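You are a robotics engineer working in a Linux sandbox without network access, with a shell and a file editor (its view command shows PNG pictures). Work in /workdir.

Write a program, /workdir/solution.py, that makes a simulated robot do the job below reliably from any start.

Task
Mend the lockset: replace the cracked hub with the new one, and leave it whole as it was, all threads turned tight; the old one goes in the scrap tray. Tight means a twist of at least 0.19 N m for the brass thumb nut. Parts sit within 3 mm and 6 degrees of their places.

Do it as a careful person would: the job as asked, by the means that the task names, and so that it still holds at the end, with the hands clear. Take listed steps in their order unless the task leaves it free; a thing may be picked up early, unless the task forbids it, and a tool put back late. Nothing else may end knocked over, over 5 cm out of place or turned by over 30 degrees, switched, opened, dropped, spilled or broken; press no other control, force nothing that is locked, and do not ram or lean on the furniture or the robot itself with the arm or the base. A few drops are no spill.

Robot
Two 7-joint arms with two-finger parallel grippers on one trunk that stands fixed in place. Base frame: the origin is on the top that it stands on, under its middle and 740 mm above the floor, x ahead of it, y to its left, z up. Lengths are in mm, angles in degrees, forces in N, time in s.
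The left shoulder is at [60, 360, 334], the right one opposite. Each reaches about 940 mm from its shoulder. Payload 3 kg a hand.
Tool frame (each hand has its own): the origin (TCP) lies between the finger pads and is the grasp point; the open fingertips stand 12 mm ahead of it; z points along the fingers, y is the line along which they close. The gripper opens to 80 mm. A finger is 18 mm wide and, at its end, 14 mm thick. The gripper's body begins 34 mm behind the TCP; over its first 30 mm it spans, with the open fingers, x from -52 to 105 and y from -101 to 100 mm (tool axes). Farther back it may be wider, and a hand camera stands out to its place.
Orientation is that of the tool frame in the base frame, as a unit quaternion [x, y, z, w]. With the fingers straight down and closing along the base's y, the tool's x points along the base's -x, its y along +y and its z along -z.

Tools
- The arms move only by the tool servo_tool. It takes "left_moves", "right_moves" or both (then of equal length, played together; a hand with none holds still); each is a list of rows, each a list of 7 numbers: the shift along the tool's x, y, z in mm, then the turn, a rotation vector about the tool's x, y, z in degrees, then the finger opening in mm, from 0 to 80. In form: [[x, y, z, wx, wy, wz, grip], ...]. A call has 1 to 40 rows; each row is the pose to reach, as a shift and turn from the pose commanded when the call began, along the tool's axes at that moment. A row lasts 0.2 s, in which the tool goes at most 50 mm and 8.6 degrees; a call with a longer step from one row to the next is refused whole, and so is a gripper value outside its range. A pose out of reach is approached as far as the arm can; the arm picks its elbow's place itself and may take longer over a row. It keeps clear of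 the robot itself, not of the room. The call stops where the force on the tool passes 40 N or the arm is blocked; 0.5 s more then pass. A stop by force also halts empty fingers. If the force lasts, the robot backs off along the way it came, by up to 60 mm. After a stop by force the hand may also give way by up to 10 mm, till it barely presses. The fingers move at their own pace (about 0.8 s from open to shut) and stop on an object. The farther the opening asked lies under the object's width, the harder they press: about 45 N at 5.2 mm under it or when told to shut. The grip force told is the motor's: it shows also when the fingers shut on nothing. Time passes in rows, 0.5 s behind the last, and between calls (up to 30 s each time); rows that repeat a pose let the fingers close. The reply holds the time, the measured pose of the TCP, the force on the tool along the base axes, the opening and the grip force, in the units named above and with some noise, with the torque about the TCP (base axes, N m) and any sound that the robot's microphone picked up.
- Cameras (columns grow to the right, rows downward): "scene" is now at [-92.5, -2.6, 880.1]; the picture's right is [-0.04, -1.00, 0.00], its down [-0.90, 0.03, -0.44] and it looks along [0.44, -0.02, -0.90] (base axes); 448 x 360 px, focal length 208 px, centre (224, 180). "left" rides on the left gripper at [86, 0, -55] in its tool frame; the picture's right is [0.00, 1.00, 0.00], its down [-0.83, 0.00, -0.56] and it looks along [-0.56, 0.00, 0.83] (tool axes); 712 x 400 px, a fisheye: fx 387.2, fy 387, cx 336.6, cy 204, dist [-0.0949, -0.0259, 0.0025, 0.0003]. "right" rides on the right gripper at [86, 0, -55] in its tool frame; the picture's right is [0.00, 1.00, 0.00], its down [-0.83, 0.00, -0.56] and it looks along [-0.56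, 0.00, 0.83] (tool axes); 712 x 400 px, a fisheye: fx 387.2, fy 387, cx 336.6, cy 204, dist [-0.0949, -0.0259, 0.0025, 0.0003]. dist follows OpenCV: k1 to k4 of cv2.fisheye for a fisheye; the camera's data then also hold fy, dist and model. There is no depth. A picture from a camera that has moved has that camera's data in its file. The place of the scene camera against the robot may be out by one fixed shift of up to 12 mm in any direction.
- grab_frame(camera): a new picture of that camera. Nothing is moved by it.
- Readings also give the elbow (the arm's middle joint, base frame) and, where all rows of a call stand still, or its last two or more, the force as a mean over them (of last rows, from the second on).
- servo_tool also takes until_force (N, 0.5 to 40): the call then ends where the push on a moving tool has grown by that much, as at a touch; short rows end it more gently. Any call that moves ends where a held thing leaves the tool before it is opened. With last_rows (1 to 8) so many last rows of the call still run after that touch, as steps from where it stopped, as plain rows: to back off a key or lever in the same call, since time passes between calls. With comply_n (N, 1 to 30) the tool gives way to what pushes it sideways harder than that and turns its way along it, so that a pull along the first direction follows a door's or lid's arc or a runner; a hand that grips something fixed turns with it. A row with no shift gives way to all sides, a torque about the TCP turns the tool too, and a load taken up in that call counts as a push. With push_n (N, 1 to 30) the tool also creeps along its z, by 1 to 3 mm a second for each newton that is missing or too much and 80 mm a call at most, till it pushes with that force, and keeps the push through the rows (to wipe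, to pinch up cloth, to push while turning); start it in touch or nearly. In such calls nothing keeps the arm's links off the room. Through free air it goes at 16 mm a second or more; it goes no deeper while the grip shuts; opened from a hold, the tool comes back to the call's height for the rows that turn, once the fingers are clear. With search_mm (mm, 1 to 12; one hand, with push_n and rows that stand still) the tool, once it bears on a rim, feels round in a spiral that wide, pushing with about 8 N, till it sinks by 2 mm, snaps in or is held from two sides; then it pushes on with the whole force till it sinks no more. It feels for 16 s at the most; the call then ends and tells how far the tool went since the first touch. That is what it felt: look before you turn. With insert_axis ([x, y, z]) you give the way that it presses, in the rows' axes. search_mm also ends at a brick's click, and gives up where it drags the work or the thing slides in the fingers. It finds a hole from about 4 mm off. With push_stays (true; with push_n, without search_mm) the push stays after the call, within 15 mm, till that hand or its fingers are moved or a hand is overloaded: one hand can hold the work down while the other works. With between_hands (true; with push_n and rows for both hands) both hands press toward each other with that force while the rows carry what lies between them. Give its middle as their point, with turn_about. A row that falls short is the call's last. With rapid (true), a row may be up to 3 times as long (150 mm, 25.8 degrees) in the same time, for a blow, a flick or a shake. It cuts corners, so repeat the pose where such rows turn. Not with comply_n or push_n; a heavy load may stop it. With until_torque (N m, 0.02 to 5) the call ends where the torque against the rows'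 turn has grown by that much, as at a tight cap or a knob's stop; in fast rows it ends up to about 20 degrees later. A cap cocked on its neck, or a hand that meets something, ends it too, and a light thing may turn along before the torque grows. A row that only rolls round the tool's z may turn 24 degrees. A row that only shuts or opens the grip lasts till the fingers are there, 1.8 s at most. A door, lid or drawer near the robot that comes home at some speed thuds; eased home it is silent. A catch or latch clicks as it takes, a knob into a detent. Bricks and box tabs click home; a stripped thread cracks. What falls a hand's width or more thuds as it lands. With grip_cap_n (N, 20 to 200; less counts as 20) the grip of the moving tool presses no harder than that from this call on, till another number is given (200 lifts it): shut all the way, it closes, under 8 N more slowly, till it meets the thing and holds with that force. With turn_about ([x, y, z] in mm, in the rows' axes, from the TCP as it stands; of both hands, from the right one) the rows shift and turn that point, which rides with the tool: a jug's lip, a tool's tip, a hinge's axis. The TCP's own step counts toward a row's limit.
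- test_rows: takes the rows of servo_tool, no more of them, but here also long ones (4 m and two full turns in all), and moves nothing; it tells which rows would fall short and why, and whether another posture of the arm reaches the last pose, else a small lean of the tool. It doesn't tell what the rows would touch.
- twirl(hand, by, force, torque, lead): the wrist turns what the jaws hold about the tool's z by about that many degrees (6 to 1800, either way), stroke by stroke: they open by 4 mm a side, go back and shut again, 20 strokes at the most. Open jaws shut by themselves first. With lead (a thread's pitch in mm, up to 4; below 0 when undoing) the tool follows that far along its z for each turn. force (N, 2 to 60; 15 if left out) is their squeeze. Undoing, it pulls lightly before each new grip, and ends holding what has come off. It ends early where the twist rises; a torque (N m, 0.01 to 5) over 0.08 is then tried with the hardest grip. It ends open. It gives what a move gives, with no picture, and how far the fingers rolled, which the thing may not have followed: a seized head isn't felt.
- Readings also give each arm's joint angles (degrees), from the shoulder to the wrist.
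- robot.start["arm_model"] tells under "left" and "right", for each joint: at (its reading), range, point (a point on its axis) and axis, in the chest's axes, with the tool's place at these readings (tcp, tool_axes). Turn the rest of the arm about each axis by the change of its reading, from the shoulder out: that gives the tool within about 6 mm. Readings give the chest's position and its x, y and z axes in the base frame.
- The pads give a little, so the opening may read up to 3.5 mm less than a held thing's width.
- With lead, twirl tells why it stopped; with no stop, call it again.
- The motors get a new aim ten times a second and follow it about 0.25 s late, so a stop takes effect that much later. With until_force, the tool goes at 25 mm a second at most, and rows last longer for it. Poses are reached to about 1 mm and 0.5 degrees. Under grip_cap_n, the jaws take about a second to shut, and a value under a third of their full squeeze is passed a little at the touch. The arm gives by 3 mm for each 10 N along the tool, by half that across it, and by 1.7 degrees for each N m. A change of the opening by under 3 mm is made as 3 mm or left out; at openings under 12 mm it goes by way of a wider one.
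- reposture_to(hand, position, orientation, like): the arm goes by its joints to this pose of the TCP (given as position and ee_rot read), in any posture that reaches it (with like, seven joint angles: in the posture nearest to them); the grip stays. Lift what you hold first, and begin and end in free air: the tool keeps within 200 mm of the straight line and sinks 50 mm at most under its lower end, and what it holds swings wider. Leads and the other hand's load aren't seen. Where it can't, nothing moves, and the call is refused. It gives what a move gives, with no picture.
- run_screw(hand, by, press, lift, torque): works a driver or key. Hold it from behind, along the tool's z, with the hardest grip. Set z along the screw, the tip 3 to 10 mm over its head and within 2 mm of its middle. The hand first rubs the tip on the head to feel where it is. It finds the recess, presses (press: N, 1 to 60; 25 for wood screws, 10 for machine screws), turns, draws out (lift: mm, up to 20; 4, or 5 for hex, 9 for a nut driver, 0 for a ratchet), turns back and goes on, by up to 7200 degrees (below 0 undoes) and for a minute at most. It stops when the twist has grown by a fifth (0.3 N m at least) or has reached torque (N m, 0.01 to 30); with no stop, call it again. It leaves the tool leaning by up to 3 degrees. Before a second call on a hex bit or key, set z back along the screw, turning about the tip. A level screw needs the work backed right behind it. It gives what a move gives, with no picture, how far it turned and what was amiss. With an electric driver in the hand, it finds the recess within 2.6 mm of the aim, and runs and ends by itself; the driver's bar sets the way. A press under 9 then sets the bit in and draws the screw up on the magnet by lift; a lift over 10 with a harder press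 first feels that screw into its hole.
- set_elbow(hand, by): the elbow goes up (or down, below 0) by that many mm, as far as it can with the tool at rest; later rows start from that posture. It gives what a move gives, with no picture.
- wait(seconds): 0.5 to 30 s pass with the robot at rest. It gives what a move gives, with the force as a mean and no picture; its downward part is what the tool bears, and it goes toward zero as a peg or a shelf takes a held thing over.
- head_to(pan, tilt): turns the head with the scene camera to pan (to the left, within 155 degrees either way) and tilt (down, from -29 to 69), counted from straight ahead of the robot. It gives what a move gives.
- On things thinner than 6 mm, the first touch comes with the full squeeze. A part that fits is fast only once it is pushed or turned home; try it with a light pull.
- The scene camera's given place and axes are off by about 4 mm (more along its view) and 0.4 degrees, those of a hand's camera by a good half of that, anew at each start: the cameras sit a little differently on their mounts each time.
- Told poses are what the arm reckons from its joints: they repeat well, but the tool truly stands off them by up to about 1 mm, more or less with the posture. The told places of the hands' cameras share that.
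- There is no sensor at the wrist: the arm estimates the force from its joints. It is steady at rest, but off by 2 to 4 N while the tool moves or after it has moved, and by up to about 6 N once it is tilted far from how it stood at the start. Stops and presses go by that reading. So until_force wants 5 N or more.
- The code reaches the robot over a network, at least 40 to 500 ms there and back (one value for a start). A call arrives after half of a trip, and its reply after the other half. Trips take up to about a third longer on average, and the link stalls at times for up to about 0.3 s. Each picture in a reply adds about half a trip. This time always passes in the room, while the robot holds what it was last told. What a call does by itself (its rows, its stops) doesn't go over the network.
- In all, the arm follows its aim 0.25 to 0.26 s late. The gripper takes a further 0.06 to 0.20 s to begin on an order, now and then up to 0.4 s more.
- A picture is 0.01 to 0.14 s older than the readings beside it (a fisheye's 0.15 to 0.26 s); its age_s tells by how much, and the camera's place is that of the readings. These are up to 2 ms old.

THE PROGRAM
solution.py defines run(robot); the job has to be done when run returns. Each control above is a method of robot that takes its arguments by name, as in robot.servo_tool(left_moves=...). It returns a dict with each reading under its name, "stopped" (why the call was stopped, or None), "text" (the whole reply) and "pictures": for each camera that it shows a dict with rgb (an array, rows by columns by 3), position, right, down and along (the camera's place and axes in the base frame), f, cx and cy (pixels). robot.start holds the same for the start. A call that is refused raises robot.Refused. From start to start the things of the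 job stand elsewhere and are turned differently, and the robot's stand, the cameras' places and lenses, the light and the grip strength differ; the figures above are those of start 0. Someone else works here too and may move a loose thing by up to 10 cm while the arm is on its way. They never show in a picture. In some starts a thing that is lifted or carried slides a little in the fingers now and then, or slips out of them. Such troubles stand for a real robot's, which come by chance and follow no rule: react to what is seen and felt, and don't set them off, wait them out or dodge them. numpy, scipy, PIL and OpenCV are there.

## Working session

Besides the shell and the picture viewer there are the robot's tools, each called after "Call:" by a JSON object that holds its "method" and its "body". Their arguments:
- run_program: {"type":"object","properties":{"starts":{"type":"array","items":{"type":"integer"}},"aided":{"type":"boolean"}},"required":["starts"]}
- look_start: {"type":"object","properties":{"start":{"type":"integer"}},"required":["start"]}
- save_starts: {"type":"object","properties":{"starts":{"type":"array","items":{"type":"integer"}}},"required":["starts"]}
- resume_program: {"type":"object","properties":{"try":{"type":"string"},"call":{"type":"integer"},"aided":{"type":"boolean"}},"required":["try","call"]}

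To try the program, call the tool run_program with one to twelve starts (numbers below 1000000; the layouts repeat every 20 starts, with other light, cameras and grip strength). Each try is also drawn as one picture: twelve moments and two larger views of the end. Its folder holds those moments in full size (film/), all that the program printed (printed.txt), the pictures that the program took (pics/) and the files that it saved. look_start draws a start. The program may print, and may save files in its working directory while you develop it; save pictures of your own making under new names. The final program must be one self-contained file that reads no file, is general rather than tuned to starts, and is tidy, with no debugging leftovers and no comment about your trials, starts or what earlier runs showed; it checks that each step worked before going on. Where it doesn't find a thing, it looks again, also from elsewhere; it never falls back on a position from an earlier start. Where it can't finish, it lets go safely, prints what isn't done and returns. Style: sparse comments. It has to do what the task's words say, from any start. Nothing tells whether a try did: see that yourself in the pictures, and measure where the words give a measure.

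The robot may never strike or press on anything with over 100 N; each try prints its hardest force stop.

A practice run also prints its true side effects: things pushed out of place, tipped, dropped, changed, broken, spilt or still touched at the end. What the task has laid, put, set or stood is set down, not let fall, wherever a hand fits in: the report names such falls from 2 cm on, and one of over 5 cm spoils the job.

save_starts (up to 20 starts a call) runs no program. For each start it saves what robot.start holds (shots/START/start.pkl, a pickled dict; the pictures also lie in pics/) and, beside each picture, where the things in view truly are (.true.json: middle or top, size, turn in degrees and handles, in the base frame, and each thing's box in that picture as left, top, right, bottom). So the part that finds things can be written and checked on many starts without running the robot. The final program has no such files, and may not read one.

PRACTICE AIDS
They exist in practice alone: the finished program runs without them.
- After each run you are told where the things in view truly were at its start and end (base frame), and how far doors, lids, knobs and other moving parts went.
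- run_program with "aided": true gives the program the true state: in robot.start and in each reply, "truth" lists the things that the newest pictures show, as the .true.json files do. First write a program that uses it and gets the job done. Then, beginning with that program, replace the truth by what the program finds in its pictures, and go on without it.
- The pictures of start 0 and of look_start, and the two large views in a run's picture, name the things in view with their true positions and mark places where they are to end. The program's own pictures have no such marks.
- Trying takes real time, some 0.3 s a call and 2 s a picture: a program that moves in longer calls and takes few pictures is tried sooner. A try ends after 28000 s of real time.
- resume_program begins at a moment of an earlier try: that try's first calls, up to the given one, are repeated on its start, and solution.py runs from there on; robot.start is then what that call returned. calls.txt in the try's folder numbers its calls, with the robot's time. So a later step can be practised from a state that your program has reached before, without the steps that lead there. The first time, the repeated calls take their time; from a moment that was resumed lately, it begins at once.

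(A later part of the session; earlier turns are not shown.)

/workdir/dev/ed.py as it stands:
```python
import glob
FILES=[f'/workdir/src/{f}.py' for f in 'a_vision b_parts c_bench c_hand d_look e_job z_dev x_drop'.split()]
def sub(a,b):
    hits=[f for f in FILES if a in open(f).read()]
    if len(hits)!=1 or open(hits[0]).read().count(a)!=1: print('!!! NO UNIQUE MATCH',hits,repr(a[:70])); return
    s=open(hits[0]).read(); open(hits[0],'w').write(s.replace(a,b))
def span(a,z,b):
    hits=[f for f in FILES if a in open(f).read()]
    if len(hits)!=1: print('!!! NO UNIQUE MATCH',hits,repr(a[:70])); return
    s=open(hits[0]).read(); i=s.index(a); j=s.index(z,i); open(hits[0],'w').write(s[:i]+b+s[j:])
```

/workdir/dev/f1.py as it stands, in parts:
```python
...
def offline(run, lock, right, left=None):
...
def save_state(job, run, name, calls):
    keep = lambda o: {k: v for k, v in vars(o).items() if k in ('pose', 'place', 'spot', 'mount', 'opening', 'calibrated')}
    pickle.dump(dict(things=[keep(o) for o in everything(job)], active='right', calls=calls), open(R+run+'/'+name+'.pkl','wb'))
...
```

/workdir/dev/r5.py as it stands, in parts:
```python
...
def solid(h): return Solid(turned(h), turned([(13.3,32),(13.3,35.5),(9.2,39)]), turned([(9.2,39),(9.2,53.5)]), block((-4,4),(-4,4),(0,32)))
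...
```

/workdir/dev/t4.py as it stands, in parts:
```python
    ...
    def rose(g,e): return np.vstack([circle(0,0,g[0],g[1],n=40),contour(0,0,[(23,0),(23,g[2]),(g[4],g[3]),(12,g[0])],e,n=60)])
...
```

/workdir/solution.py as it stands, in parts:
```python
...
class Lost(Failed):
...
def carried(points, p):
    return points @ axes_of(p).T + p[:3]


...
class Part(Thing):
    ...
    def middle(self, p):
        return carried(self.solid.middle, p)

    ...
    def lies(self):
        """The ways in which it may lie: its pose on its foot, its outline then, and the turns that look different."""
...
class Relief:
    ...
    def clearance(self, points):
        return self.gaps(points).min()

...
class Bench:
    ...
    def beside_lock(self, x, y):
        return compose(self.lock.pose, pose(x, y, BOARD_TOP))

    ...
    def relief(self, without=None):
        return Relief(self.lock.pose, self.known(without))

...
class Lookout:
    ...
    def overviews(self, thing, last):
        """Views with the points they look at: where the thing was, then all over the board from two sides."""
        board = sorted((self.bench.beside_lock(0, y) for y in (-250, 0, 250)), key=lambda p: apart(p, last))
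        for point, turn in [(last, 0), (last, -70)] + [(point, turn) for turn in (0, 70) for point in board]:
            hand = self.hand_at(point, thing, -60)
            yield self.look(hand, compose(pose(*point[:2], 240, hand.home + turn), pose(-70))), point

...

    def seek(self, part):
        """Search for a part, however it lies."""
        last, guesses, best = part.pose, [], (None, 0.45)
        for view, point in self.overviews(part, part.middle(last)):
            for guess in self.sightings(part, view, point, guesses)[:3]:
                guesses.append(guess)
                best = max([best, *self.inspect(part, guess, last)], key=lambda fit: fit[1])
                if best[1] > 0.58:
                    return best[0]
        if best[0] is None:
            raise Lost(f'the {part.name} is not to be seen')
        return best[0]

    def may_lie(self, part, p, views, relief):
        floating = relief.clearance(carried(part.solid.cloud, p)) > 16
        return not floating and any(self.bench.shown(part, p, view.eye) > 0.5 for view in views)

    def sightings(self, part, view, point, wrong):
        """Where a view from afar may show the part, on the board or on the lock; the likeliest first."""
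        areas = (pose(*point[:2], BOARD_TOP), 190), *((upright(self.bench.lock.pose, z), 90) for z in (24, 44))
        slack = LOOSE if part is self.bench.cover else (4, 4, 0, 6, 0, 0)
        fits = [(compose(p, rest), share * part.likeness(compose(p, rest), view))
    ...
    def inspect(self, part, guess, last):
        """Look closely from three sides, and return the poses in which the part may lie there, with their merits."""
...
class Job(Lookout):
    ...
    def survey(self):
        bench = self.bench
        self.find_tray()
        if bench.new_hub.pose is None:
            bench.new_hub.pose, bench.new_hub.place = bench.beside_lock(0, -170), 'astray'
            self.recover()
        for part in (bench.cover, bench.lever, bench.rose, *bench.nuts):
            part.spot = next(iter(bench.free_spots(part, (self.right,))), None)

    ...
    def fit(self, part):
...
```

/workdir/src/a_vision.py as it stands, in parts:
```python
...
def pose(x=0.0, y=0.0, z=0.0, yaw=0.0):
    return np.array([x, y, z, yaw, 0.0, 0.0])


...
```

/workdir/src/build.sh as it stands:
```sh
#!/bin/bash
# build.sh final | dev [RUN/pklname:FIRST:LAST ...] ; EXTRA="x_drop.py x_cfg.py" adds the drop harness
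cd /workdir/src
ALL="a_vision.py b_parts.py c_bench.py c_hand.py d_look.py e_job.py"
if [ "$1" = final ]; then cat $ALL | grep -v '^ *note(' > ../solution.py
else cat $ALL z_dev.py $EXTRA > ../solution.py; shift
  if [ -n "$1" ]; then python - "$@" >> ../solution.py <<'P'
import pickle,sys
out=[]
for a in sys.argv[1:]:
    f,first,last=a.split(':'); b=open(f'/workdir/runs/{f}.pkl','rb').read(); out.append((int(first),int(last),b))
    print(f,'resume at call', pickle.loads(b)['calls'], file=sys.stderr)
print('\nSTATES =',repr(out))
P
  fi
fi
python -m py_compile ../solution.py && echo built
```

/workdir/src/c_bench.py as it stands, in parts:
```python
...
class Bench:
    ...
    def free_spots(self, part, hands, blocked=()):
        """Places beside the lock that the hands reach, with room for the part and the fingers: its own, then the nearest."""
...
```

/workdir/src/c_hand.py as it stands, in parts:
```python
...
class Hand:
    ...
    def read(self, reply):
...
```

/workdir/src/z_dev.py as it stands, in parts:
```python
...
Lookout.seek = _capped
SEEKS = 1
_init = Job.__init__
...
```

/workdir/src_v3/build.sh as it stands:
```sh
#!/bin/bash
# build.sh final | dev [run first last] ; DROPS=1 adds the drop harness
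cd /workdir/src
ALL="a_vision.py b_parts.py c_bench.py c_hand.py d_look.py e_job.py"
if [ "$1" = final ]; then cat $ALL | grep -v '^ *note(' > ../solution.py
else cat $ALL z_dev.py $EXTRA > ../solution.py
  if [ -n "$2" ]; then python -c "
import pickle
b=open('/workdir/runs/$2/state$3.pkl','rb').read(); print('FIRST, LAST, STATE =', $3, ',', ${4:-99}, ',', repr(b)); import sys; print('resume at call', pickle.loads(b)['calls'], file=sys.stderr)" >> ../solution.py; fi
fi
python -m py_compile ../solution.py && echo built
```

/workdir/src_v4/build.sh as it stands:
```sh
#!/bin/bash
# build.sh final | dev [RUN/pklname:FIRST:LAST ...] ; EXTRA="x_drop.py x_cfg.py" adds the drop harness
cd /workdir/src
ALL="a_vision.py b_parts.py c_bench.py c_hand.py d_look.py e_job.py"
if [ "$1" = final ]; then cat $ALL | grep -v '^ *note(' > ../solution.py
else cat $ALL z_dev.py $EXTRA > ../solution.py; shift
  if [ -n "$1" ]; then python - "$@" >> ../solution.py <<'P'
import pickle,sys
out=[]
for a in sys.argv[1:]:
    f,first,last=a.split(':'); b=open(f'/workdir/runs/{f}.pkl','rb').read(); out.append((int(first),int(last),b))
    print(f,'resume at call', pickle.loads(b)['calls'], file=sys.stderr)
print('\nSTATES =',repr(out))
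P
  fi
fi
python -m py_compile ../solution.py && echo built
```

View /workdir/v/a.png

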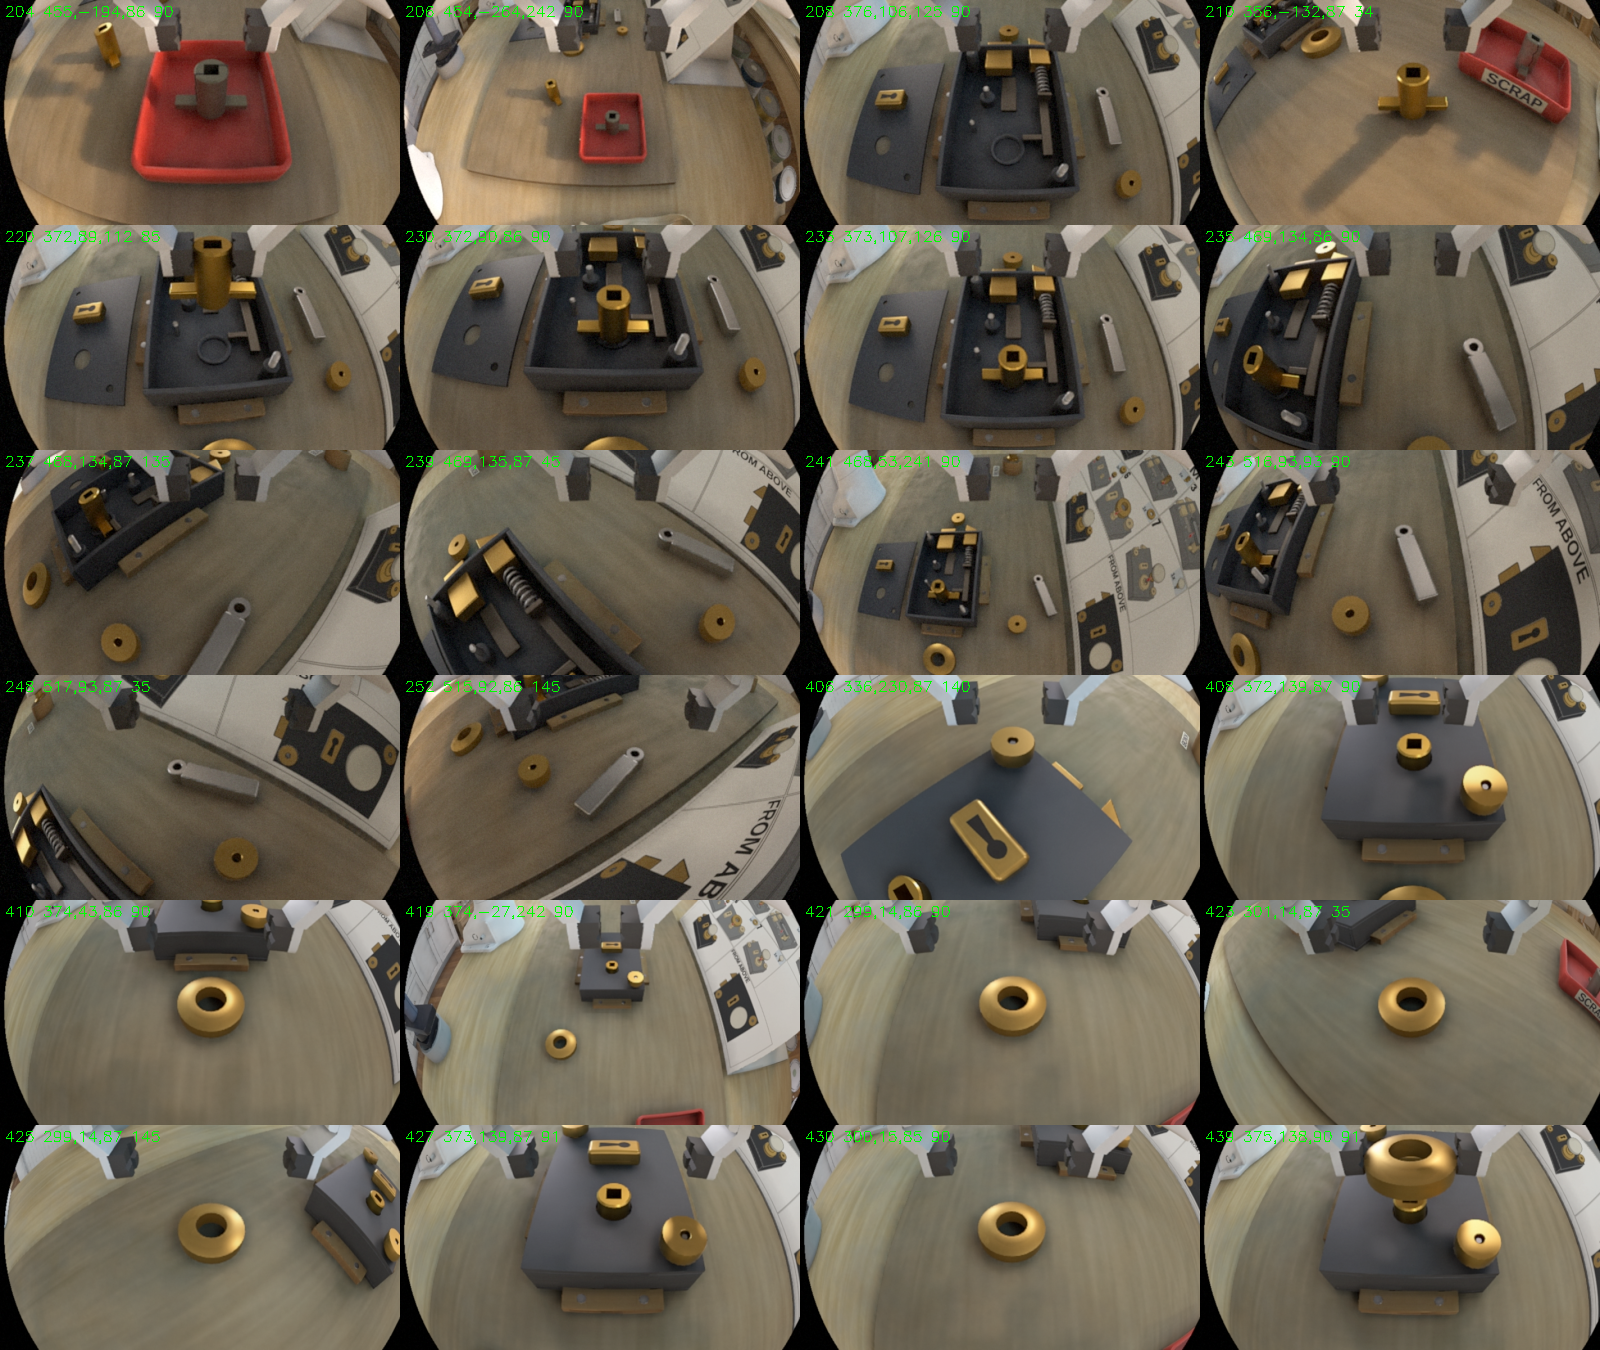

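```bash
cd /workdir; cat > dev/m28.py <<'E'
exec(open('/workdir/dev/f1.py').read())
job=offline('025_start28',(375,170),(42,44,46,49,52),(7,9,11,14,17)); b=job.bench
b.stand.pose=pose(475,470,12); b.tray.pose=pose(455,-145,16,90)
for p,at,pl in ((b.knob,pose(474,469,16),'stand'),(b.new_hub,pose(322,-12,12,5),'board')):
    p.pose,p.place=at,pl
for part in (b.cover, b.lever, b.rose, *b.nuts):
    part.spot = next(iter(b.free_spots(part, (job.right,))), None)
b.rose.place='astray'; b.rose.pose=pose(345,300,12)
save_state(job,'025_start28','s104',104)
b.rose.pose=pose(280,-126,12)
save_state(job,'025_start28','s130',130)
E
python dev/m28.py >/dev/null; sed -i 's/^SEEKS = 1/SEEKS = 7/' src/z_dev.py; src/build.sh dev 025_start28/s130:3:3; sed -n 120,134p runs/025_start28/calls.txt
```

```text
built
120 235.1 s servo_tool
121 235.6 s test_rows
122 236.8 s servo_tool
123 239.2 s servo_tool
124 243.0 s servo_tool
125 243.8 s servo_tool
126 247.5 s servo_tool
127 248.5 s servo_tool
128 249.6 s servo_tool
129 250.4 s servo_tool
130 253.9 s reposture_to
131 257.1 s servo_tool
132 257.2 s grab_frame
133 266.9 s servo_tool
134 267.0 s grab_frame
025_start28/s130 resume at call 130
```

Call:
{"method": "resume_program", "body": {"try": "025_start28", "call": 130, "aided": true}}

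```text
start 28: the program ran to its end; ended at 506 s after 79 calls; force stops 0; side effects: drop cloth was pushed out of place; picture: runs/028_start28/film.png
truly, at the start (base frame, mm): new hub middle [322.0, -12.0, 31.0], turned 95.0 degrees; lock cover middle [375.0, 170.0, 49.0], turned -90.0 degrees; knob rose middle [375.0, 138.0, 49.0], turned -90.0 degrees; porcelain door knob middle [375.0, 138.0, 64.0], turned -90.0 degrees; brass thumb nut middle [339.0, 231.0, 50.0], turned -90.0 degrees; brass thumb nut middle [411.0, 109.0, 50.0], turned -90.0 degrees; scrap tray top [455.0, -145.0, 16.0], turned -90.0 degrees; scrap tray middle [455.0, -145.0, 23.0], turned -90.0 degrees; lock leaflet middle [655.0, 170.0, 133.0], turned -90.0 degrees; lock case middle [375.0, 178.0, 34.0], turned -90.0 degrees; drop cloth middle [478.0, -390.0, 25.0], its own corners [[558.0, -487.0, 7.0], [511.0, -393.0, 1.0], [560.0, -312.0, 40.0], [396.0, -386.0, 3.0]], 16% lying open; lock work board middle [375.0, 170.0, 24.0], turned -90.0 degrees; filler spreader middle [881.0, -357.0, 169.0], turned 95.0 degrees
truly, at the end (base frame, mm): new hub middle [322.0, -12.0, 31.0], turned 95.0 degrees; lock cover middle [374.0, 170.0, 49.0], turned -90.0 degrees; knob rose middle [417.0, -7.0, 18.0], turned 126.0 degrees; porcelain door knob middle [474.0, 468.0, 57.0], turned -96.0 degrees; brass thumb nut middle [338.0, 231.0, 50.0], turned -90.0 degrees; brass thumb nut middle [410.0, 109.0, 50.0], turned -90.0 degrees; cracked hub middle [374.0, 138.0, 35.0], turned -90.0 degrees; scrap tray top [455.0, -145.0, 16.0], turned -90.0 degrees; drop cloth middle [467.0, -464.0, 22.0], its own corners [[560.0, -508.0, 12.0], [517.0, -436.0, 1.0], [435.0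, -361.0, 19.0], [376.0, -462.0, 1.0]], 16% lying open
The lock is mended.
```

```bash
cd /workdir; cut -c1-210 runs/028_start28/log.txt | grep -v "sighting" | head -150
```

```text
=== STEP 3 strip ['rose'] after call 130
[131] 257s r servo 11  [ 299.4 -182.1  238.4   90.1   -0.2    0.1] j [21, -41, 19, 169, 15, 51, -65] F [1.7, -0.3, 0.1] w 79.9 0.1  
[132] PIC right hub [322, -12, 31] 95 0; cover [374, 170, 49] -90 0; rose [280, -126, 18] -163 180; knob [474, 468, 57] -96 0; nut [338, 231, 50] -90 0; nut [410, 109, 50] -90 0; hub [374, 138, 35] -90 0; tray 
[133] 267s r servo 6  [ 281.  -125.    85.8   90.2    0.2   -0.1] j [15, -2, 33, 170, 5, 11, -47] F [1.0, -0.6, 1.4] w 79.9 0.0  
[134] PIC right hub [322, -12, 31] 95 0; cover [374, 170, 49] -90 0; rose [280, -126, 18] -163 180; knob [474, 468, 57] -96 0; nut [338, 231, 50] -90 0; nut [410, 109, 50] -90 0; hub [374, 138, 35] -90 0; tray 
[135] 270s r servo 9  [ 280.5 -124.7   84.3   35.    -0.3    0. ] j [12, -1, 35, 169, 2, 12, 10] F [1.2, -0.4, -0.4] w 79.9 0.0  
[136] PIC right hub [322, -12, 31] 95 0; cover [374, 170, 49] -90 0; rose [280, -126, 18] -163 180; knob [474, 468, 57] -96 0; nut [338, 231, 50] -90 0; nut [410, 109, 50] -90 0; hub [374, 138, 35] -90 0; tray 
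[137] 274s r servo 16  [ 281.3 -125.2   84.9  144.8   -0.    -0.1] j [18, -1, 30, 169, 2, 12, -100] F [1.1, 1.5, 0.1] w 79.9 0.1  
[138] PIC right hub [322, -12, 31] 95 0; cover [374, 170, 49] -90 0; rose [280, -126, 18] -163 180; knob [474, 468, 57] -96 0; nut [338, 231, 50] -90 0; nut [410, 109, 50] -90 0; hub [374, 138, 35] -90 0; tray 
  *   lie [ 280.85 -124.97   14.34   -2.2     3.5    -5.02] 0.52 0 1
  *   lie [ 280.85 -124.97   14.34   -1.91    3.61   -4.99] 0.52 0 1
  *   lie [ 280.86 -124.94   14.31   -2.11    3.69   -4.95] 0.51 0 1
  *   lie [ 280.71 -125.54   25.12  -53.39 -157.88   84.13] 0.77 0 1
  *   lie [ 280.71 -125.54   25.11  -55.1  -156.55   86.59] 0.76 0 1
  *   lie [ 280.71 -125.55   25.12  -56.44 -155.88   87.79] 0.77 0 1
  * inspect rose [ 280.71 -125.55   25.12  -56.44 -155.88   87.79] 0.77
  * inspect took 4.66
[139] TEST every row is in reach
  * fetch right [ 280.91 -121.91   27.85   87.66  -44.96    1.84] 45.2 61.2
[140] 285s r servo 12  [ 279.9 -121.6   85.5   87.7  -44.9    1.4] j [28, 18, 29, 142, -31, 68, -5] F [0.7, -1.1, 0.4] w 60.7 0.0  
[141] 286s r servo 1  [ 280.9 -122.5   47.6   87.4  -45.     2.4] j [27, 25, 28, 140, -35, 66, -1] F [-1.1, -1.2, 1.9] w 60.7 0.1  
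[142] 286s r servo 1  [ 281.1 -121.3   44.9   88.1  -45.     1.8] j [28, 25, 28, 140, -36, 66, -1] F [-0.2, -1.5, 0.6] w 60.7 0.2  
[143] 288s r servo 4 {'until_force': 10} [ 281.3 -121.    27.9   88.1  -45.     1.8] j [28, 28, 26, 139, -38, 64, 0] F [-0.7, -0.1, 0.6] w 60.7 0.1  
[144] 289s r servo 1  [ 281.3 -120.9   28.    88.   -44.9    1.9] j [28, 28, 26, 139, -38, 64, 0] F [-0.7, -0.1, 0.8] w 44.0 49.9  
[145] 291s r servo 3 {'until_force': 20} [ 281.  -121.5   41.8   88.1  -45.     1.7] j [28, 26, 27, 140, -36, 66, -1] F [-0.8, -0.7, -2.1] w 44.0 49.7  
[146] TEST every row is in reach
  * down [413.75 -14.41  40.66  59.84  32.87 -19.1 ] astray
[147] 292s r servo 2  [ 280.5 -122.    85.1   88.1  -45.     1.8] j [26, 18, 30, 142, -31, 69, -6] F [0.4, -0.8, -0.4] w 44.0 49.8  
[148] 295s r servo 8  [ 281.6 -120.8   84.7   88.1    0.1   -0.2] j [17, -1, 30, 169, 2, 11, -42] F [0.2, -1.0, -0.1] w 44.0 49.7  
[149] 297s r servo 7  [413.4 -14.3  85.   59.9  -0.1   0.1] j [23, 19, 19, 138, -15, 25, -5] F [0.2, -1.1, -0.2] w 44.0 50.2  
[150] 301s r servo 7  [414.5 -15.1  85.1  59.8  33.1 -19.2] j [80, 22, -32, 138, 136, 21, -139] F [0.0, -0.6, -1.2] w 44.0 49.6  
[151] 304s r servo 19 {'until_force': 9} [414.2 -15.1  40.5  59.8  33.1 -19.2] j [80, 30, -31, 136, 142, 27, -141] F [-0.4, -2.3, -0.9] w 43.8 48.9 stopped in row 14 (right hand): the force on the tool changed 
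  * touch [ 0.45 -0.69 -0.16 -0.03  0.26 -0.1 ]
[152] 305s r servo 1  [414.2 -15.2  40.5  59.8  33.1 -19.2] j [80, 30, -31, 136, 142, 27, -141] F [-0.3, -2.2, -0.9] w 57.9 0.1  
[153] 306s r servo 2  [414.1 -15.6  85.1  59.8  33.1 -19.2] j [80, 22, -32, 138, 136, 21, -138] F [0.0, 0.0, -1.1] w 57.9 0.1  
[154] 309s r servo 7  [414.4 -14.6 300.9  59.5  -0.3  -0. ] j [81, -8, -36, 131, -6, 56, -10] F [1.5, 0.9, 0.3] w 57.9 0.0  
[155] 313s r repos  {'position': [480.0, -503.99999999999994, 335.0], 'orientation': [-0.2588190451025207, 0.9659258262890682, 0.0, 0.0], 'like': [0, 0, 0, 110, 0, 70, -45]} [ 479.8 -504.   334.6   30.2    0.2 
[156] 316s r servo 12  [419.8 -77.8 238.2  89.7  -0.3   0.2] j [13, -8, 25, 142, 5, 46, -55] F [1.1, -0.2, 1.2] w 57.9 0.0  
[157] PIC right hub [322, -12, 31] 95 0; cover [374, 170, 49] -90 0; rose [414, -8, 35] 150 90; knob [474, 468, 57] -96 0; nut [338, 231, 50] -90 0; nut [410, 109, 50] -90 0; hub [374, 138, 35] -90 0; tray [455
[158] 326s r servo 9  [369.5 185.6 118.3  90.2  -0.1  -0.2] j [36, 33, 26, 109, -22, 42, -16] F [1.7, -1.1, -1.0] w 79.9 0.1  
[159] PIC right hub [322, -12, 31] 95 0; cover [374, 170, 49] -90 0; rose [414, -8, 35] 150 90; knob [474, 468, 57] -96 0; nut [338, 231, 50] -90 0; nut [410, 109, 50] -90 0; hub [374, 138, 35] -90 0; tray [455
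[160] 329s r servo 9  [369.6 185.3 118.6  35.2   0.3   0.2] j [44, 31, 17, 110, -13, 41, 34] F [-0.2, -0.4, -0.1] w 79.9 0.0  
[161] PIC right hub [322, -12, 31] 95 0; cover [374, 170, 49] -90 0; rose [414, -8, 35] 150 90; knob [474, 468, 57] -96 0; nut [338, 231, 50] -90 0; nut [410, 109, 50] -90 0; hub [374, 138, 35] -90 0; tray [455
[162] 333s r servo 16  [368.8 185.4 118.2 144.8   0.1  -0.4] j [27, 36, 36, 109, -30, 44, -65] F [2.1, -1.0, 0.2] w 79.9 0.1  
[163] PIC right hub [322, -12, 31] 95 0; cover [374, 170, 49] -90 0; rose [414, -8, 35] 150 90; knob [474, 468, 57] -96 0; nut [338, 231, 50] -90 0; nut [410, 109, 50] -90 0; hub [374, 138, 35] -90 0; tray [455
  *   lie [364.66 193.38  25.72  -0.15 -16.26  -3.21] 0.22 22.18 1
  *   lie [357.95 198.39  16.98  -1.26 -10.13  -7.67] 0.16 29.27 1
  *   lie [379.33 182.91  48.69  -2.47  -5.66  -7.35] 0.15 0 1
  *   lie [385.35 195.85  33.52  -8.54 141.16  -7.11] 0.19 29.64 1
  *   lie [370.59 187.85  63.24  -9.1  138.56 -21.15] 0.17 0.7 1
  *   lie [ 374.05  197.42   67.45  156.14 -141.44   37.58] 0.18 8.91 0.61
  *   lie [ 375.84  202.39   56.61   -1.16 -159.59  -17.41] 0.17 1.13 0.72
  *   lie [ 375.09  202.6    55.75    7.99 -160.95   -2.94] 0.16 1.96 0.82
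  *   lie [373.45 211.87  35.05  61.89 142.96  95.3 ] 0.14 20.43 1
  *   lie [386.02 200.18  47.14  -0.42 115.85  -0.69] 0.36 19.16 1
  *   lie [374.11 188.05  71.91  -0.7  116.76  -1.  ] 0.32 8.85 1
  *   lie [364.44 207.86  34.44  -4.02 117.77  -6.98] 0.28 31.74 1
  *   lie [372.09 191.53  65.29   5.74  94.3    9.89] 0.25 14.16 1
  *   lie [375.04 202.82  23.77 176.88 -85.35   2.2 ] 0.22 40.15 1
  *   lie [378.49 186.4   78.26  10.99  98.08  16.81] 0.22 1.59 0.99
  *   lie [ 377.62  186.7    45.65 -179.53  -62.24    0.5 ] 0.42 16.02 1
  *   lie [377.64 186.39  46.16 179.66 -62.07   0.61] 0.42 15.58 1
  *   lie [ 364.72  190.02   39.36 -178.27  -62.64    1.07] 0.39 22.13 1
  *   lie [ 375.45  203.7    18.37 -168.17  -30.78   -6.07] 0.22 34.54 1
  *   lie [370.32 201.26  59.48  68.76  13.65  26.2 ] 0.17 0 0.6
  *   lie [373.26 199.59  61.7  -67.21  10.93 -26.71] 0.17 0 0.6
  * inspect rose [ 377.62  186.7    45.65 -179.53  -62.24    0.5 ] 0.32
  * inspect took 26.55
[164] 362s r servo 9  [372.8 164.8 127.2  89.8  -0.1   0.2] j [32, 30, 28, 113, -21, 42, -17] F [1.1, 0.5, 0.9] w 79.9 0.0  
[165] PIC right hub [322, -12, 31] 95 0; cover [374, 170, 49] -90 0; rose [414, -8, 35] 150 90; knob [474, 468, 57] -96 0; nut [338, 231, 50] -90 0; nut [410, 109, 50] -90 0; hub [374, 138, 35] -90 0; tray [455
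[166] 364s r servo 9  [372.1 164.3 127.   34.9  -0.3   0. ] j [41, 28, 18, 114, -13, 40, 33] F [2.0, 0.1, 0.1] w 79.9 0.0  
[167] PIC right hub [322, -12, 31] 95 0; cover [374, 170, 49] -90 0; rose [414, -8, 35] 150 90; knob [474, 468, 57] -96 0; nut [338, 231, 50] -90 0; nut [410, 109, 50] -90 0; hub [374, 138, 35] -90 0; tray [455
[168] 369s r servo 16  [371.6 164.3 126.6 145.1  -0.1  -0.3] j [24, 33, 38, 113, -30, 44, -67] F [0.7, -0.3, 0.1] w 79.9 0.1  
[169] PIC right hub [322, -12, 31] 95 0; cover [374, 170, 49] -90 0; rose [414, -8, 35] 150 90; knob [474, 468, 57] -96 0; nut [338, 231, 50] -90 0; nut [410, 109, 50] -90 0; hub [374, 138, 35] -90 0; tray [455
  *   lie [368.02 169.98  52.12   0.12  -1.71   2.16] 0.16 0 1
  *   lie [372.79 177.24  55.5    3.09 -15.62   9.18] 0.18 0 1
  *   lie [375.7  147.29  23.3   -0.29   7.27  -3.15] 0.15 20.99 0.5
  *   lie [378.22 186.08  47.61 177.09 -57.12   0.24] 0.49 12.87 1
  *   lie [378.18 185.93  47.8  179.01 -57.03   0.06] 0.47 12.91 1
  *   lie [378.18 185.9   47.85 179.97 -56.99   0.14] 0.46 12.96 1
  *   lie [368.12 187.68  51.9  178.43 -83.03   4.19] 0.24 12.52 0.98
  *   lie [378.68 185.53  76.16   5.59 100.37   9.32] 0.24 3.72 1
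  *   lie [378.48 190.24  66.42   7.82 100.61  10.91] 0.24 13.52 1
  *   lie [ 368.95  182.62   47.94 -175.16  -32.2     0.95] 0.26 5.57 1
  *   lie [ 375.06  173.4    58.49 -166.01  -33.19   -2.64] 0.22 9.72 1
  *   lie [379.02 172.85  59.12 164.16 -33.66   5.17] 0.22 0 1
  *   lie [374.85 186.83  68.34  -3.35 118.05  -4.78] 0.35 12.28 1
  *   lie [374.81 186.82  68.36  -3.54 118.09  -4.81] 0.35 12.23 1
  *   lie [368.41 187.69  66.68  -4.49 117.95  -4.53] 0.35 13.77 1
  *   lie [384.65 197.96  33.32  -2.43 147.97  -5.52] 0.22 29.04 1
  *   lie [374.28 178.96  66.68  -1.88 146.08  -3.52] 0.23 10.59 1
  *   lie [377.87 177.74  68.35   1.42 146.15  -2.01] 0.22 8.76 1
  *   lie [ 369.79  199.56   58.96   62.64 -150.92  -90.67] 0.16 0 0.91
  *   lie [377.77 183.94  60.62 114.95  84.97 139.75] 0.16 0 1
  *   lie [ 370.43  195.38   70.58   13.99 -169.73  -14.44] 0.15 0 0.66
  * inspect rose [378.22 186.08  47.61 177.09 -57.12   0.24] 0.39
  * inspect took 22.55
[170] 393s r servo 9  [343.5 222.5 106.1  90.    0.2   0.4] j [40, 38, 26, 104, -22, 43, -12] F [1.1, -0.5, -0.2] w 79.9 0.1  
[171] PIC right hub [322, -12, 31] 95 0; cover [374, 170, 49] -90 0; rose [414, -8, 35] 150 90; knob [474, 468, 57] -96 0; nut [338, 231, 50] -90 0; nut [410, 109, 50] -90 0; hub [374, 138, 35] -90 0; tray [455
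[172] 396s r servo 9  [343.7 222.2 105.4  35.1   0.1   0. ] j [49, 36, 16, 105, -14, 42, 37] F [0.7, -0.7, -0.6] w 79.9 0.1  
[173] PIC right hub [322, -12, 31] 95 0; cover [374, 170, 49] -90 0; rose [414, -8, 35] 150 90; knob [474, 468, 57] -96 0; nut [338, 231, 50] -90 0; nut [410, 109, 50] -90 0; hub [374, 138, 35] -90 0; tray [455
[174] 400s r servo 16  [344.6 222.5 104.7 144.9  -0.3  -0.3] j [32, 41, 35, 103, -32, 46, -61] F [0.6, -0.3, 0.0] w 79.9 0.1  
[175] PIC right hub [322, -12, 31] 95 0; cover [374, 170, 49] -90 0; rose [414, -8, 35] 150 90; knob [474, 468, 57] -96 0; nut [338, 231, 50] -90 0; nut [410, 109, 50] -90 0; hub [374, 138, 35] -90 0; tray [455
  *   lie [347.22 223.67  48.12 -58.94  -1.     0.74] 0.15 0 1
  *   lie [338.79 231.43  46.8    0.03   9.55  -1.2 ] 0.16 0 1
  *   lie [338.34 222.03  55.93  -0.04   2.67   1.3 ] 0.14 0 1
  *   lie [374.29 241.73  49.61  -2.22 122.01  -3.53] 0.13 7.42 0.55
  *   lie [372.38 227.91  71.92  -0.06 121.81  -3.26] 0.17 4.43 0.56
  *   lie [372.26 232.03  66.75  -0.5  120.2    0.26] 0.22 0 0.53
  *   lie [327.69 192.    66.22 -91.14   0.06 -81.84] 0.2 0.59 0.5
  *   lie [ 367.59  184.45   29.62 -173.75  -96.73  -11.66] 0.17 50.1 1
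  *   lie [329.09 193.79  75.98 -88.5    0.08 -81.88] 0.16 10.34 0.52
  *   lie [351.3  235.65  49.29  14.14 136.59  43.01] 0.18 0 1
  *   lie [ 335.98  222.06   49.17  129.94 -106.27  110.68] 0.16 0 1
  *   lie [ 336.51  222.61   47.4   141.99 -117.68   89.93] 0.18 0 1
  *   lie [346.23 248.85  35.31 -67.34 138.63 -88.46] 0.19 0 1
  *   lie [345.37 247.59  34.9  -67.12 150.22 -89.89] 0.16 0 1
  *   lie [346.32 248.89  35.26 -76.08 137.99 -90.36] 0.19 0 1
  *   lie [371.55 231.95  47.84 178.26 -56.8    1.28] 0.25 12.89 0.91
  *   lie [331.32 194.53  52.28 -88.86   0.08 -53.58] 0.22 0 0.51
  *   lie [359.58 223.48  62.24 175.76 -58.17   3.48] 0.21 0 0.78
  *   lie [ 345.97  238.76   22.69 -141.01  -25.31  -19.04] 0.18 0.3 1
  *   lie [339.18 225.17  40.49 -41.69  19.46 -19.86] 0.16 0 1
  *   lie [ 330.06  247.97   28.67 -140.6   -27.26  -14.57] 0.14 0 1
  * inspect rose [346.23 248.85  35.31 -67.34 138.63 -88.46] 0.19
  * inspect took 24.19
[176] 428s r servo 18  [353.5 -31.6 239.2  19.9   0.   -0.2] j [20, -12, 28, 146, 8, 45, 22] F [-0.4, -0.5, -0.1] w 79.9 0.1  
[177] PIC right hub [322, -12, 31] 95 0; cover [374, 170, 49] -90 0; rose [414, -8, 35] 150 90; knob [474, 468, 57] -96 0; nut [338, 231, 50] -90 0; nut [410, 109, 50] -90 0; hub [374, 138, 35] -90 0; tray [455
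[178] 438s r servo 11  [412.9  -9.5  94.7  90.3   0.2   0.5] j [18, 19, 25, 137, -16, 27, -34] F [0.5, -0.5, 0.2] w 79.9 0.0  
[179] PIC right hub [322, -12, 31] 95 0; cover [374, 170, 49] -90 0; rose [414, -8, 35] 150 90; knob [474, 468, 57] -96 0; nut [338, 231, 50] -90 0; nut [410, 109, 50] -90 0; hub [374, 138, 35] -90 0; tray [455
[180] 440s r servo 9  [412.9 -10.2  95.1  34.9  -0.1  -0.1] j [29, 17, 14, 138, -10, 26, 17] F [2.4, 1.5, 0.4] w 79.9 0.0  
[181] PIC right hub [322, -12, 31] 95 0; cover [374, 170, 49] -90 0; rose [414, -8, 35] 150 90; knob [474, 468, 57] -96 0; nut [338, 231, 50] -90 0; nut [410, 109, 50] -90 0; hub [374, 138, 35] -90 0; tray [455
[182] 445s r servo 16  [413.5  -9.8  94.9 145.1  -0.2  -0.3] j [8, 21, 34, 137, -25, 28, -82] F [1.5, -0.6, 0.1] w 79.9 0.1  
[183] PIC right hub [322, -12, 31] 95 0; cover [374, 170, 49] -90 0; rose [414, -8, 35] 150 90; knob [474, 468, 57] -96 0; nut [338, 231, 50] -90 0; nut [410, 109, 50] -90 0; hub [374, 138, 35] -90 0; tray [455
  *   lie [411.47 -10.09  27.06  -0.25  -2.08   2.22] 0.18 13.84 1
  *   lie [411.2  -10.6   27.89  -2.33  -3.12   1.42] 0.19 14.51 1
  *   lie [413.07  14.61  14.65  -2.63  -9.8   -4.95] 0.16 0 1
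  *   lie [411.05 -12.54  35.24 149.28 -77.66  44.97] 0.72 0.41 1
  *   lie [411.04 -12.53  35.24 147.62 -77.66  44.99] 0.71 0.34 1
  *   lie [411.03 -12.53  35.24 147.52 -77.66  44.98] 0.71 0.33 1
  * inspect rose [411.05 -12.54  35.24 149.28 -77.66  44.97] 0.71
  * inspect took 6.36
[184] TEST every row is in reach
  * fetch right [415.58  -4.71  39.24  59.93 -32.45  18.79] 45.2 61.2
[185] 457s r servo 14  [414.8  -4.4  84.5  59.7 -32.4  19.2] j [33, 36, 16, 105, -16, 78, -2] F [1.0, -1.5, 0.7] w 60.7 0.1  
[186] 458s r servo 1  [416.4  -4.6  59.4  60.4 -32.   18.4] j [33, 39, 16, 105, -17, 75, -1] F [0.5, -0.6, 1.4] w 60.7 0.1  
[187] 459s r servo 1  [415.   -4.9  56.3  59.8 -32.3  18.8] j [33, 39, 16, 105, -17, 75, -1] F [0.6, 0.0, 1.8] w 60.7 0.0  
[188] 460s r servo 4 {'until_force': 10} [415.2  -4.9  39.5  59.8 -32.3  18.8] j [33, 41, 15, 104, -18, 74, 0] F [0.7, -1.2, 2.6] w 60.7 0.1  
[189] 462s r servo 1  [415.4  -5.2  39.3  59.6 -32.6  18.9] j [34, 41, 15, 104, -18, 74, 0] F [0.8, -1.2, 1.8] w 44.9 50.3  
[190] 463s r servo 3 {'until_force': 20} [415.5  -5.   53.2  59.5 -32.6  18.9] j [33, 40, 16, 105, -17, 75, 0] F [1.2, -0.8, -0.8] w 44.9 50.0  
```

```bash
cd /workdir; ls runs/028_start28/pics | head -20; cut -c1-210 runs/028_start28/log.txt | grep -v "sighting" | tail -n +151 | grep -v "lie \["; grep -h "cloth" runs/028_start28/log.txt | head -3;  cat runs/028_start28/printed.txt
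```

```text
162_right.json
162_right.png
165_right.json
165_right.png
167_right.json
167_right.png
169_right.json
169_right.png
191_right.json
191_right.png
193_right.json
193_right.png
195_right.json
195_right.png
198_right.json
198_right.png
201_right.json
201_right.png
203_right.json
203_right.png
[191] TEST every row is in reach
  * down [416.65  -9.42  29.97  59.84  26.15 -15.19] astray
[192] 465s r servo 2  [415.4  -5.2  85.1  59.6 -32.6  18.9] j [33, 36, 16, 106, -16, 78, -1] F [0.7, -0.9, 0.3] w 44.9 49.6  
[193] 468s r servo 12  [416.5  -9.   85.7  60.   26.  -15.1] j [22, 24, 16, 150, -16, -22, -9] F [1.5, -0.7, -1.0] w 44.9 49.8  
[194] 472s r servo 22 {'until_force': 9} [417.2  -8.5  27.1  60.   26.2 -15.2] j [27, 35, 11, 146, -12, -29, -13] F [1.9, -0.7, -0.9] w 44.9 50.1 stopped in row 18 (right hand): the force on the tool changed by
  * touch [ 0.55  0.92 -2.87  0.2   0.06 -0.05]
[195] 473s r servo 1  [416.8  -8.7  27.1  60.   26.2 -15.2] j [27, 35, 11, 146, -12, -29, -13] F [2.1, -0.4, -1.1] w 57.9 0.1  
[196] 474s r servo 3  [417.4  -9.4  85.5  59.9  26.2 -14.9] j [21, 24, 16, 150, -17, -22, -8] F [-0.4, 1.1, -1.4] w 57.9 0.1  
[197] 476s r servo 6  [416.2  -8.3 299.   60.    0.1  -0.1] j [-23, -15, 66, 130, 16, 57, -27] F [0.2, -0.5, -1.2] w 57.9 0.0  
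[198] 479s r repos  {'position': [480.0, -503.99999999999994, 335.0], 'orientation': [-0.2588190451025207, 0.9659258262890682, 0.0, 0.0], 'like': [0, 0, 0, 110, 0, 70, -45]} [ 480.2 -504.2  335.2   29.8    0.1 
[199] 482s r servo 12  [416.4 -76.4 238.8  90.2  -0.    0. ] j [14, -9, 25, 143, 5, 45, -56] F [1.2, -0.1, 0.6] w 57.9 0.1  
[200] PIC right hub [322, -12, 31] 95 0; cover [374, 170, 49] -90 0; rose [417, -7, 18] 126 0; knob [474, 468, 57] -96 0; nut [338, 231, 50] -90 0; nut [410, 109, 50] -90 0; hub [374, 138, 35] -90 0; tray [455,
[201] 490s r servo 6  [418.4  -8.1  85.   90.2  -0.    0. ] j [20, 20, 22, 136, -18, 26, -33] F [1.5, -0.9, -0.2] w 79.9 0.1  
[202] PIC right hub [322, -12, 31] 95 0; cover [374, 170, 49] -90 0; rose [417, -7, 18] 126 0; knob [474, 468, 57] -96 0; nut [338, 231, 50] -90 0; nut [410, 109, 50] -90 0; hub [374, 138, 35] -90 0; tray [455,
[203] 492s r servo 9  [417.7  -8.3  84.7  34.9  -0.3   0. ] j [31, 19, 12, 136, -10, 25, 17] F [0.0, -0.4, 1.2] w 79.9 0.0  
[204] PIC right hub [322, -12, 31] 95 0; cover [374, 170, 49] -90 0; rose [417, -7, 18] 126 0; knob [474, 468, 57] -96 0; nut [338, 231, 50] -90 0; nut [410, 109, 50] -90 0; hub [374, 138, 35] -90 0; tray [455,
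[205] 497s r servo 16  [417.3  -8.7  85.1 144.8   0.1  -0.4] j [9, 22, 32, 136, -27, 27, -81] F [0.2, -1.1, -0.7] w 79.9 0.2  
[206] PIC right hub [322, -12, 31] 95 0; cover [374, 170, 49] -90 0; rose [417, -7, 18] 126 0; knob [474, 468, 57] -96 0; nut [338, 231, 50] -90 0; nut [410, 109, 50] -90 0; hub [374, 138, 35] -90 0; tray [455,
  * inspect rose [417.21  -6.35  11.88   0.57  -1.39   0.04] 0.89
  * inspect took 2.62
The lock is mended.
[207] 500s l servo 1  [480.2 504.2 334.9   0.1  -0.    0. ] j [-12, -18, -6, 138, -2, 60, -17] F [0.5, 2.8, 0.9] w 79.4 0.0  
[208] 501s r servo 2  [417.4  -9.  113.5 144.8   0.1  -0.4] j [6, 18, 36, 137, -22, 30, -85] F [1.6, 0.0, -1.3] w 79.9 0.0  
[209] 506s r servo 15  [ 482.4 -502.8  334.5   30.2   -0.1    0.2] j [-36, -18, 17, 137, 6, 61, -54] F [1.0, -0.1, -1.2] w 79.9 0.1  
The lock is mended.
```

View /workdir/runs/028_start28/film.png

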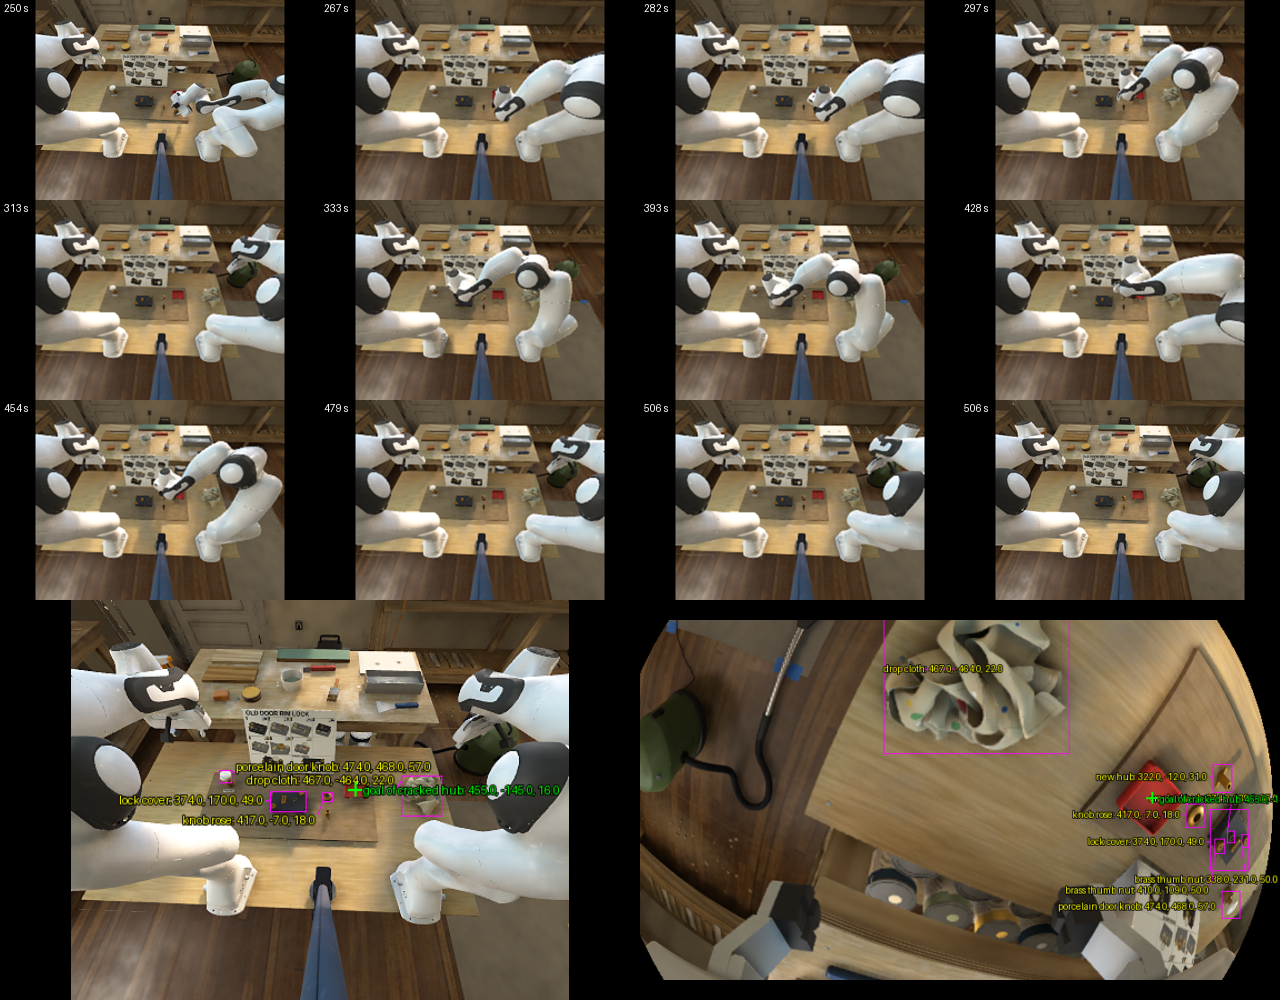

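```bash
cd /workdir; cp solution.py /tmp/keep.py; printf 'def run(robot):\n    robot.wait(seconds=0.5)\n' > solution.py
cat > dev/e1.py <<'E'
exec(open('/workdir/dev/ed.py').read())
span("    def seek(self, part):","    def may_lie",'''    def seek(self, part):
        """Search for a part, however it lies."""
        last, best = part.pose, (None, 0.45)
        for guess in self.guesses(part, last):
            best = max([best, *self.inspect(part, guess, last)], key=lambda fit: fit[1])
            if best[1] > 0.58:
                break
        if best[0] is None:
            raise Lost(f'the {part.name} is not to be seen')
        return best[0]

    def guesses(self, part, last):
        if self.bench.relief(part).clearance(carried(part.solid.cloud, last)) < 4:
            yield last
        tried = []
        for view, point in self.overviews(part, part.middle(last)):
            for guess in self.sightings(part, view, point, tried)[:3]:
                tried.append(guess)
                yield guess

''')
sub("bench.beside_lock(0, -170), 'astray'","bench.beside_lock(0, -170) + pose(z=30), 'astray'")
E
python dev/e1.py
```

```text
(no output)
```

Call:
{"method": "resume_program", "body": {"try": "025_start28", "call": 130, "aided": true}}

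```text
start 28: the program ran to its end; ended at 255 s after 1 calls; force stops 0; side effects: drop cloth was pushed out of place; picture: runs/029_start28/film.png
truly, at the start (base frame, mm): new hub middle [322.0, -12.0, 31.0], turned 95.0 degrees; lock cover middle [375.0, 170.0, 49.0], turned -90.0 degrees; knob rose middle [375.0, 138.0, 49.0], turned -90.0 degrees; porcelain door knob middle [375.0, 138.0, 64.0], turned -90.0 degrees; brass thumb nut middle [339.0, 231.0, 50.0], turned -90.0 degrees; brass thumb nut middle [411.0, 109.0, 50.0], turned -90.0 degrees; scrap tray top [455.0, -145.0, 16.0], turned -90.0 degrees; scrap tray middle [455.0, -145.0, 23.0], turned -90.0 degrees; lock leaflet middle [655.0, 170.0, 133.0], turned -90.0 degrees; lock case middle [375.0, 178.0, 34.0], turned -90.0 degrees; drop cloth middle [478.0, -390.0, 25.0], its own corners [[558.0, -487.0, 7.0], [511.0, -393.0, 1.0], [560.0, -312.0, 40.0], [396.0, -386.0, 3.0]], 16% lying open; lock work board middle [375.0, 170.0, 24.0], turned -90.0 degrees; filler spreader middle [881.0, -357.0, 169.0], turned 95.0 degrees
truly, at the end (base frame, mm): new hub middle [322.0, -12.0, 31.0], turned 95.0 degrees; lock cover middle [374.0, 170.0, 49.0], turned -90.0 degrees; knob rose middle [280.0, -126.0, 18.0], turned -163.0 degrees; porcelain door knob middle [474.0, 468.0, 57.0], turned -96.0 degrees; brass thumb nut middle [338.0, 231.0, 50.0], turned -90.0 degrees; brass thumb nut middle [410.0, 109.0, 50.0], turned -90.0 degrees; cracked hub middle [374.0, 138.0, 35.0], turned -90.0 degrees; scrap tray top [455.0, -145.0, 16.0], turned -90.0 degrees; drop cloth middle [467.0, -464.0, 22.0], its own corners [[560.0, -508.0, 12.0], [517.0, -436.0, 1.0], [435.0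, -361.0, 19.0], [376.0, -462.0, 1.0]], 16% lying open
```

```bash
cd /workdir; cat src/x_drop.py src/x_cfg.py; cat dev/lg.sh dev/seg.sh; src/build.sh dev
```

```text
RNG = None
DROPPED = {}
_travel = Hand.travel
def _dropping(hand, goal, rest=0):
    global RNG
    if RNG is None: RNG = np.random.default_rng(int(np.asarray(hand.robot.start['pictures']['scene']['rgb']).sum()) + SALT)
    part = hand.load
    if part is not None and tilt(hand.hold) < 10 and tilt(hand.pose) < 10 and apart(goal, hand.pose) > 30:
        key = (id(part), 'fit' if apart(goal, hand.bench.lock.pose) < 80 else 'strip')
        if key not in DROPPED:
            DROPPED[key] = RNG.random() < CHANCE.get((part.name, key[1]), 0)
            if DROPPED[key]:
                there = hand.pose + hand.step_to(goal) * np.clip(RNG.uniform(-0.15, 1.15), 0, 1)
                lean = RNG.uniform(-1, 1) * LEAN.get(part.name, 0)
                there = compose(upright(there, 0), leaning(lean))
                _travel(hand, there)
                print('!!! DROPPING', part.name, hand.pose, lean)
                hand.load = None
                hand.grip(min(hand.width + 14, 80))
                hand.load = part
                hand.grip(0)
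    _travel(hand, goal, rest)
Hand.travel = _dropping
SALT = 2
CHANCE = {(n, p): 0.3 for n in ('knob', 'rose', 'nut', 'cover', 'lever', 'cracked hub', 'new hub') for p in ('strip', 'fit')}
LEAN = {'nut': 40, 'rose': 20, 'lever': 20, 'cracked hub': 15, 'new hub': 15, 'cover': 8, 'knob': 8}
#!/bin/bash
# lg.sh run : condensed log
grep -v "  lie \|servo\|PIC\|calib\|twirl\|TEST\|inspect took" /workdir/runs/$1/log.txt | cut -c1-${2:-150}
#!/bin/bash
# seg.sh run pattern nth before after word : log segment with the truth of one part only
f=/workdir/runs/$1/log.txt; [ -f $f ] || f=/workdir/runs/$1/printed.txt; n=$(grep -n "$2" $f | sed -n "$3p" | cut -d: -f1)
sed -n "$((n-$4)),$((n+$5))p" $f | grep -v "  lie \|took\|TEST" | python3 -c "
import sys,re
last=None
for l in sys.stdin:
    l=l.rstrip()
    if ' PIC ' in l:
        t='; '.join(x for x in re.sub(r'.*PIC \w+ ','',l).split('; ') if '$6' in x)
        if t!=last: print(l.split(' PIC')[0],'PIC',t)
        last=t
    elif '${7:-}'=='' and ' servo ' in l and 'stopped' not in l: continue
    else: print(re.sub(r' +',' ',re.sub(r' j \[.*?\]','',l))[:150])
"
built
```

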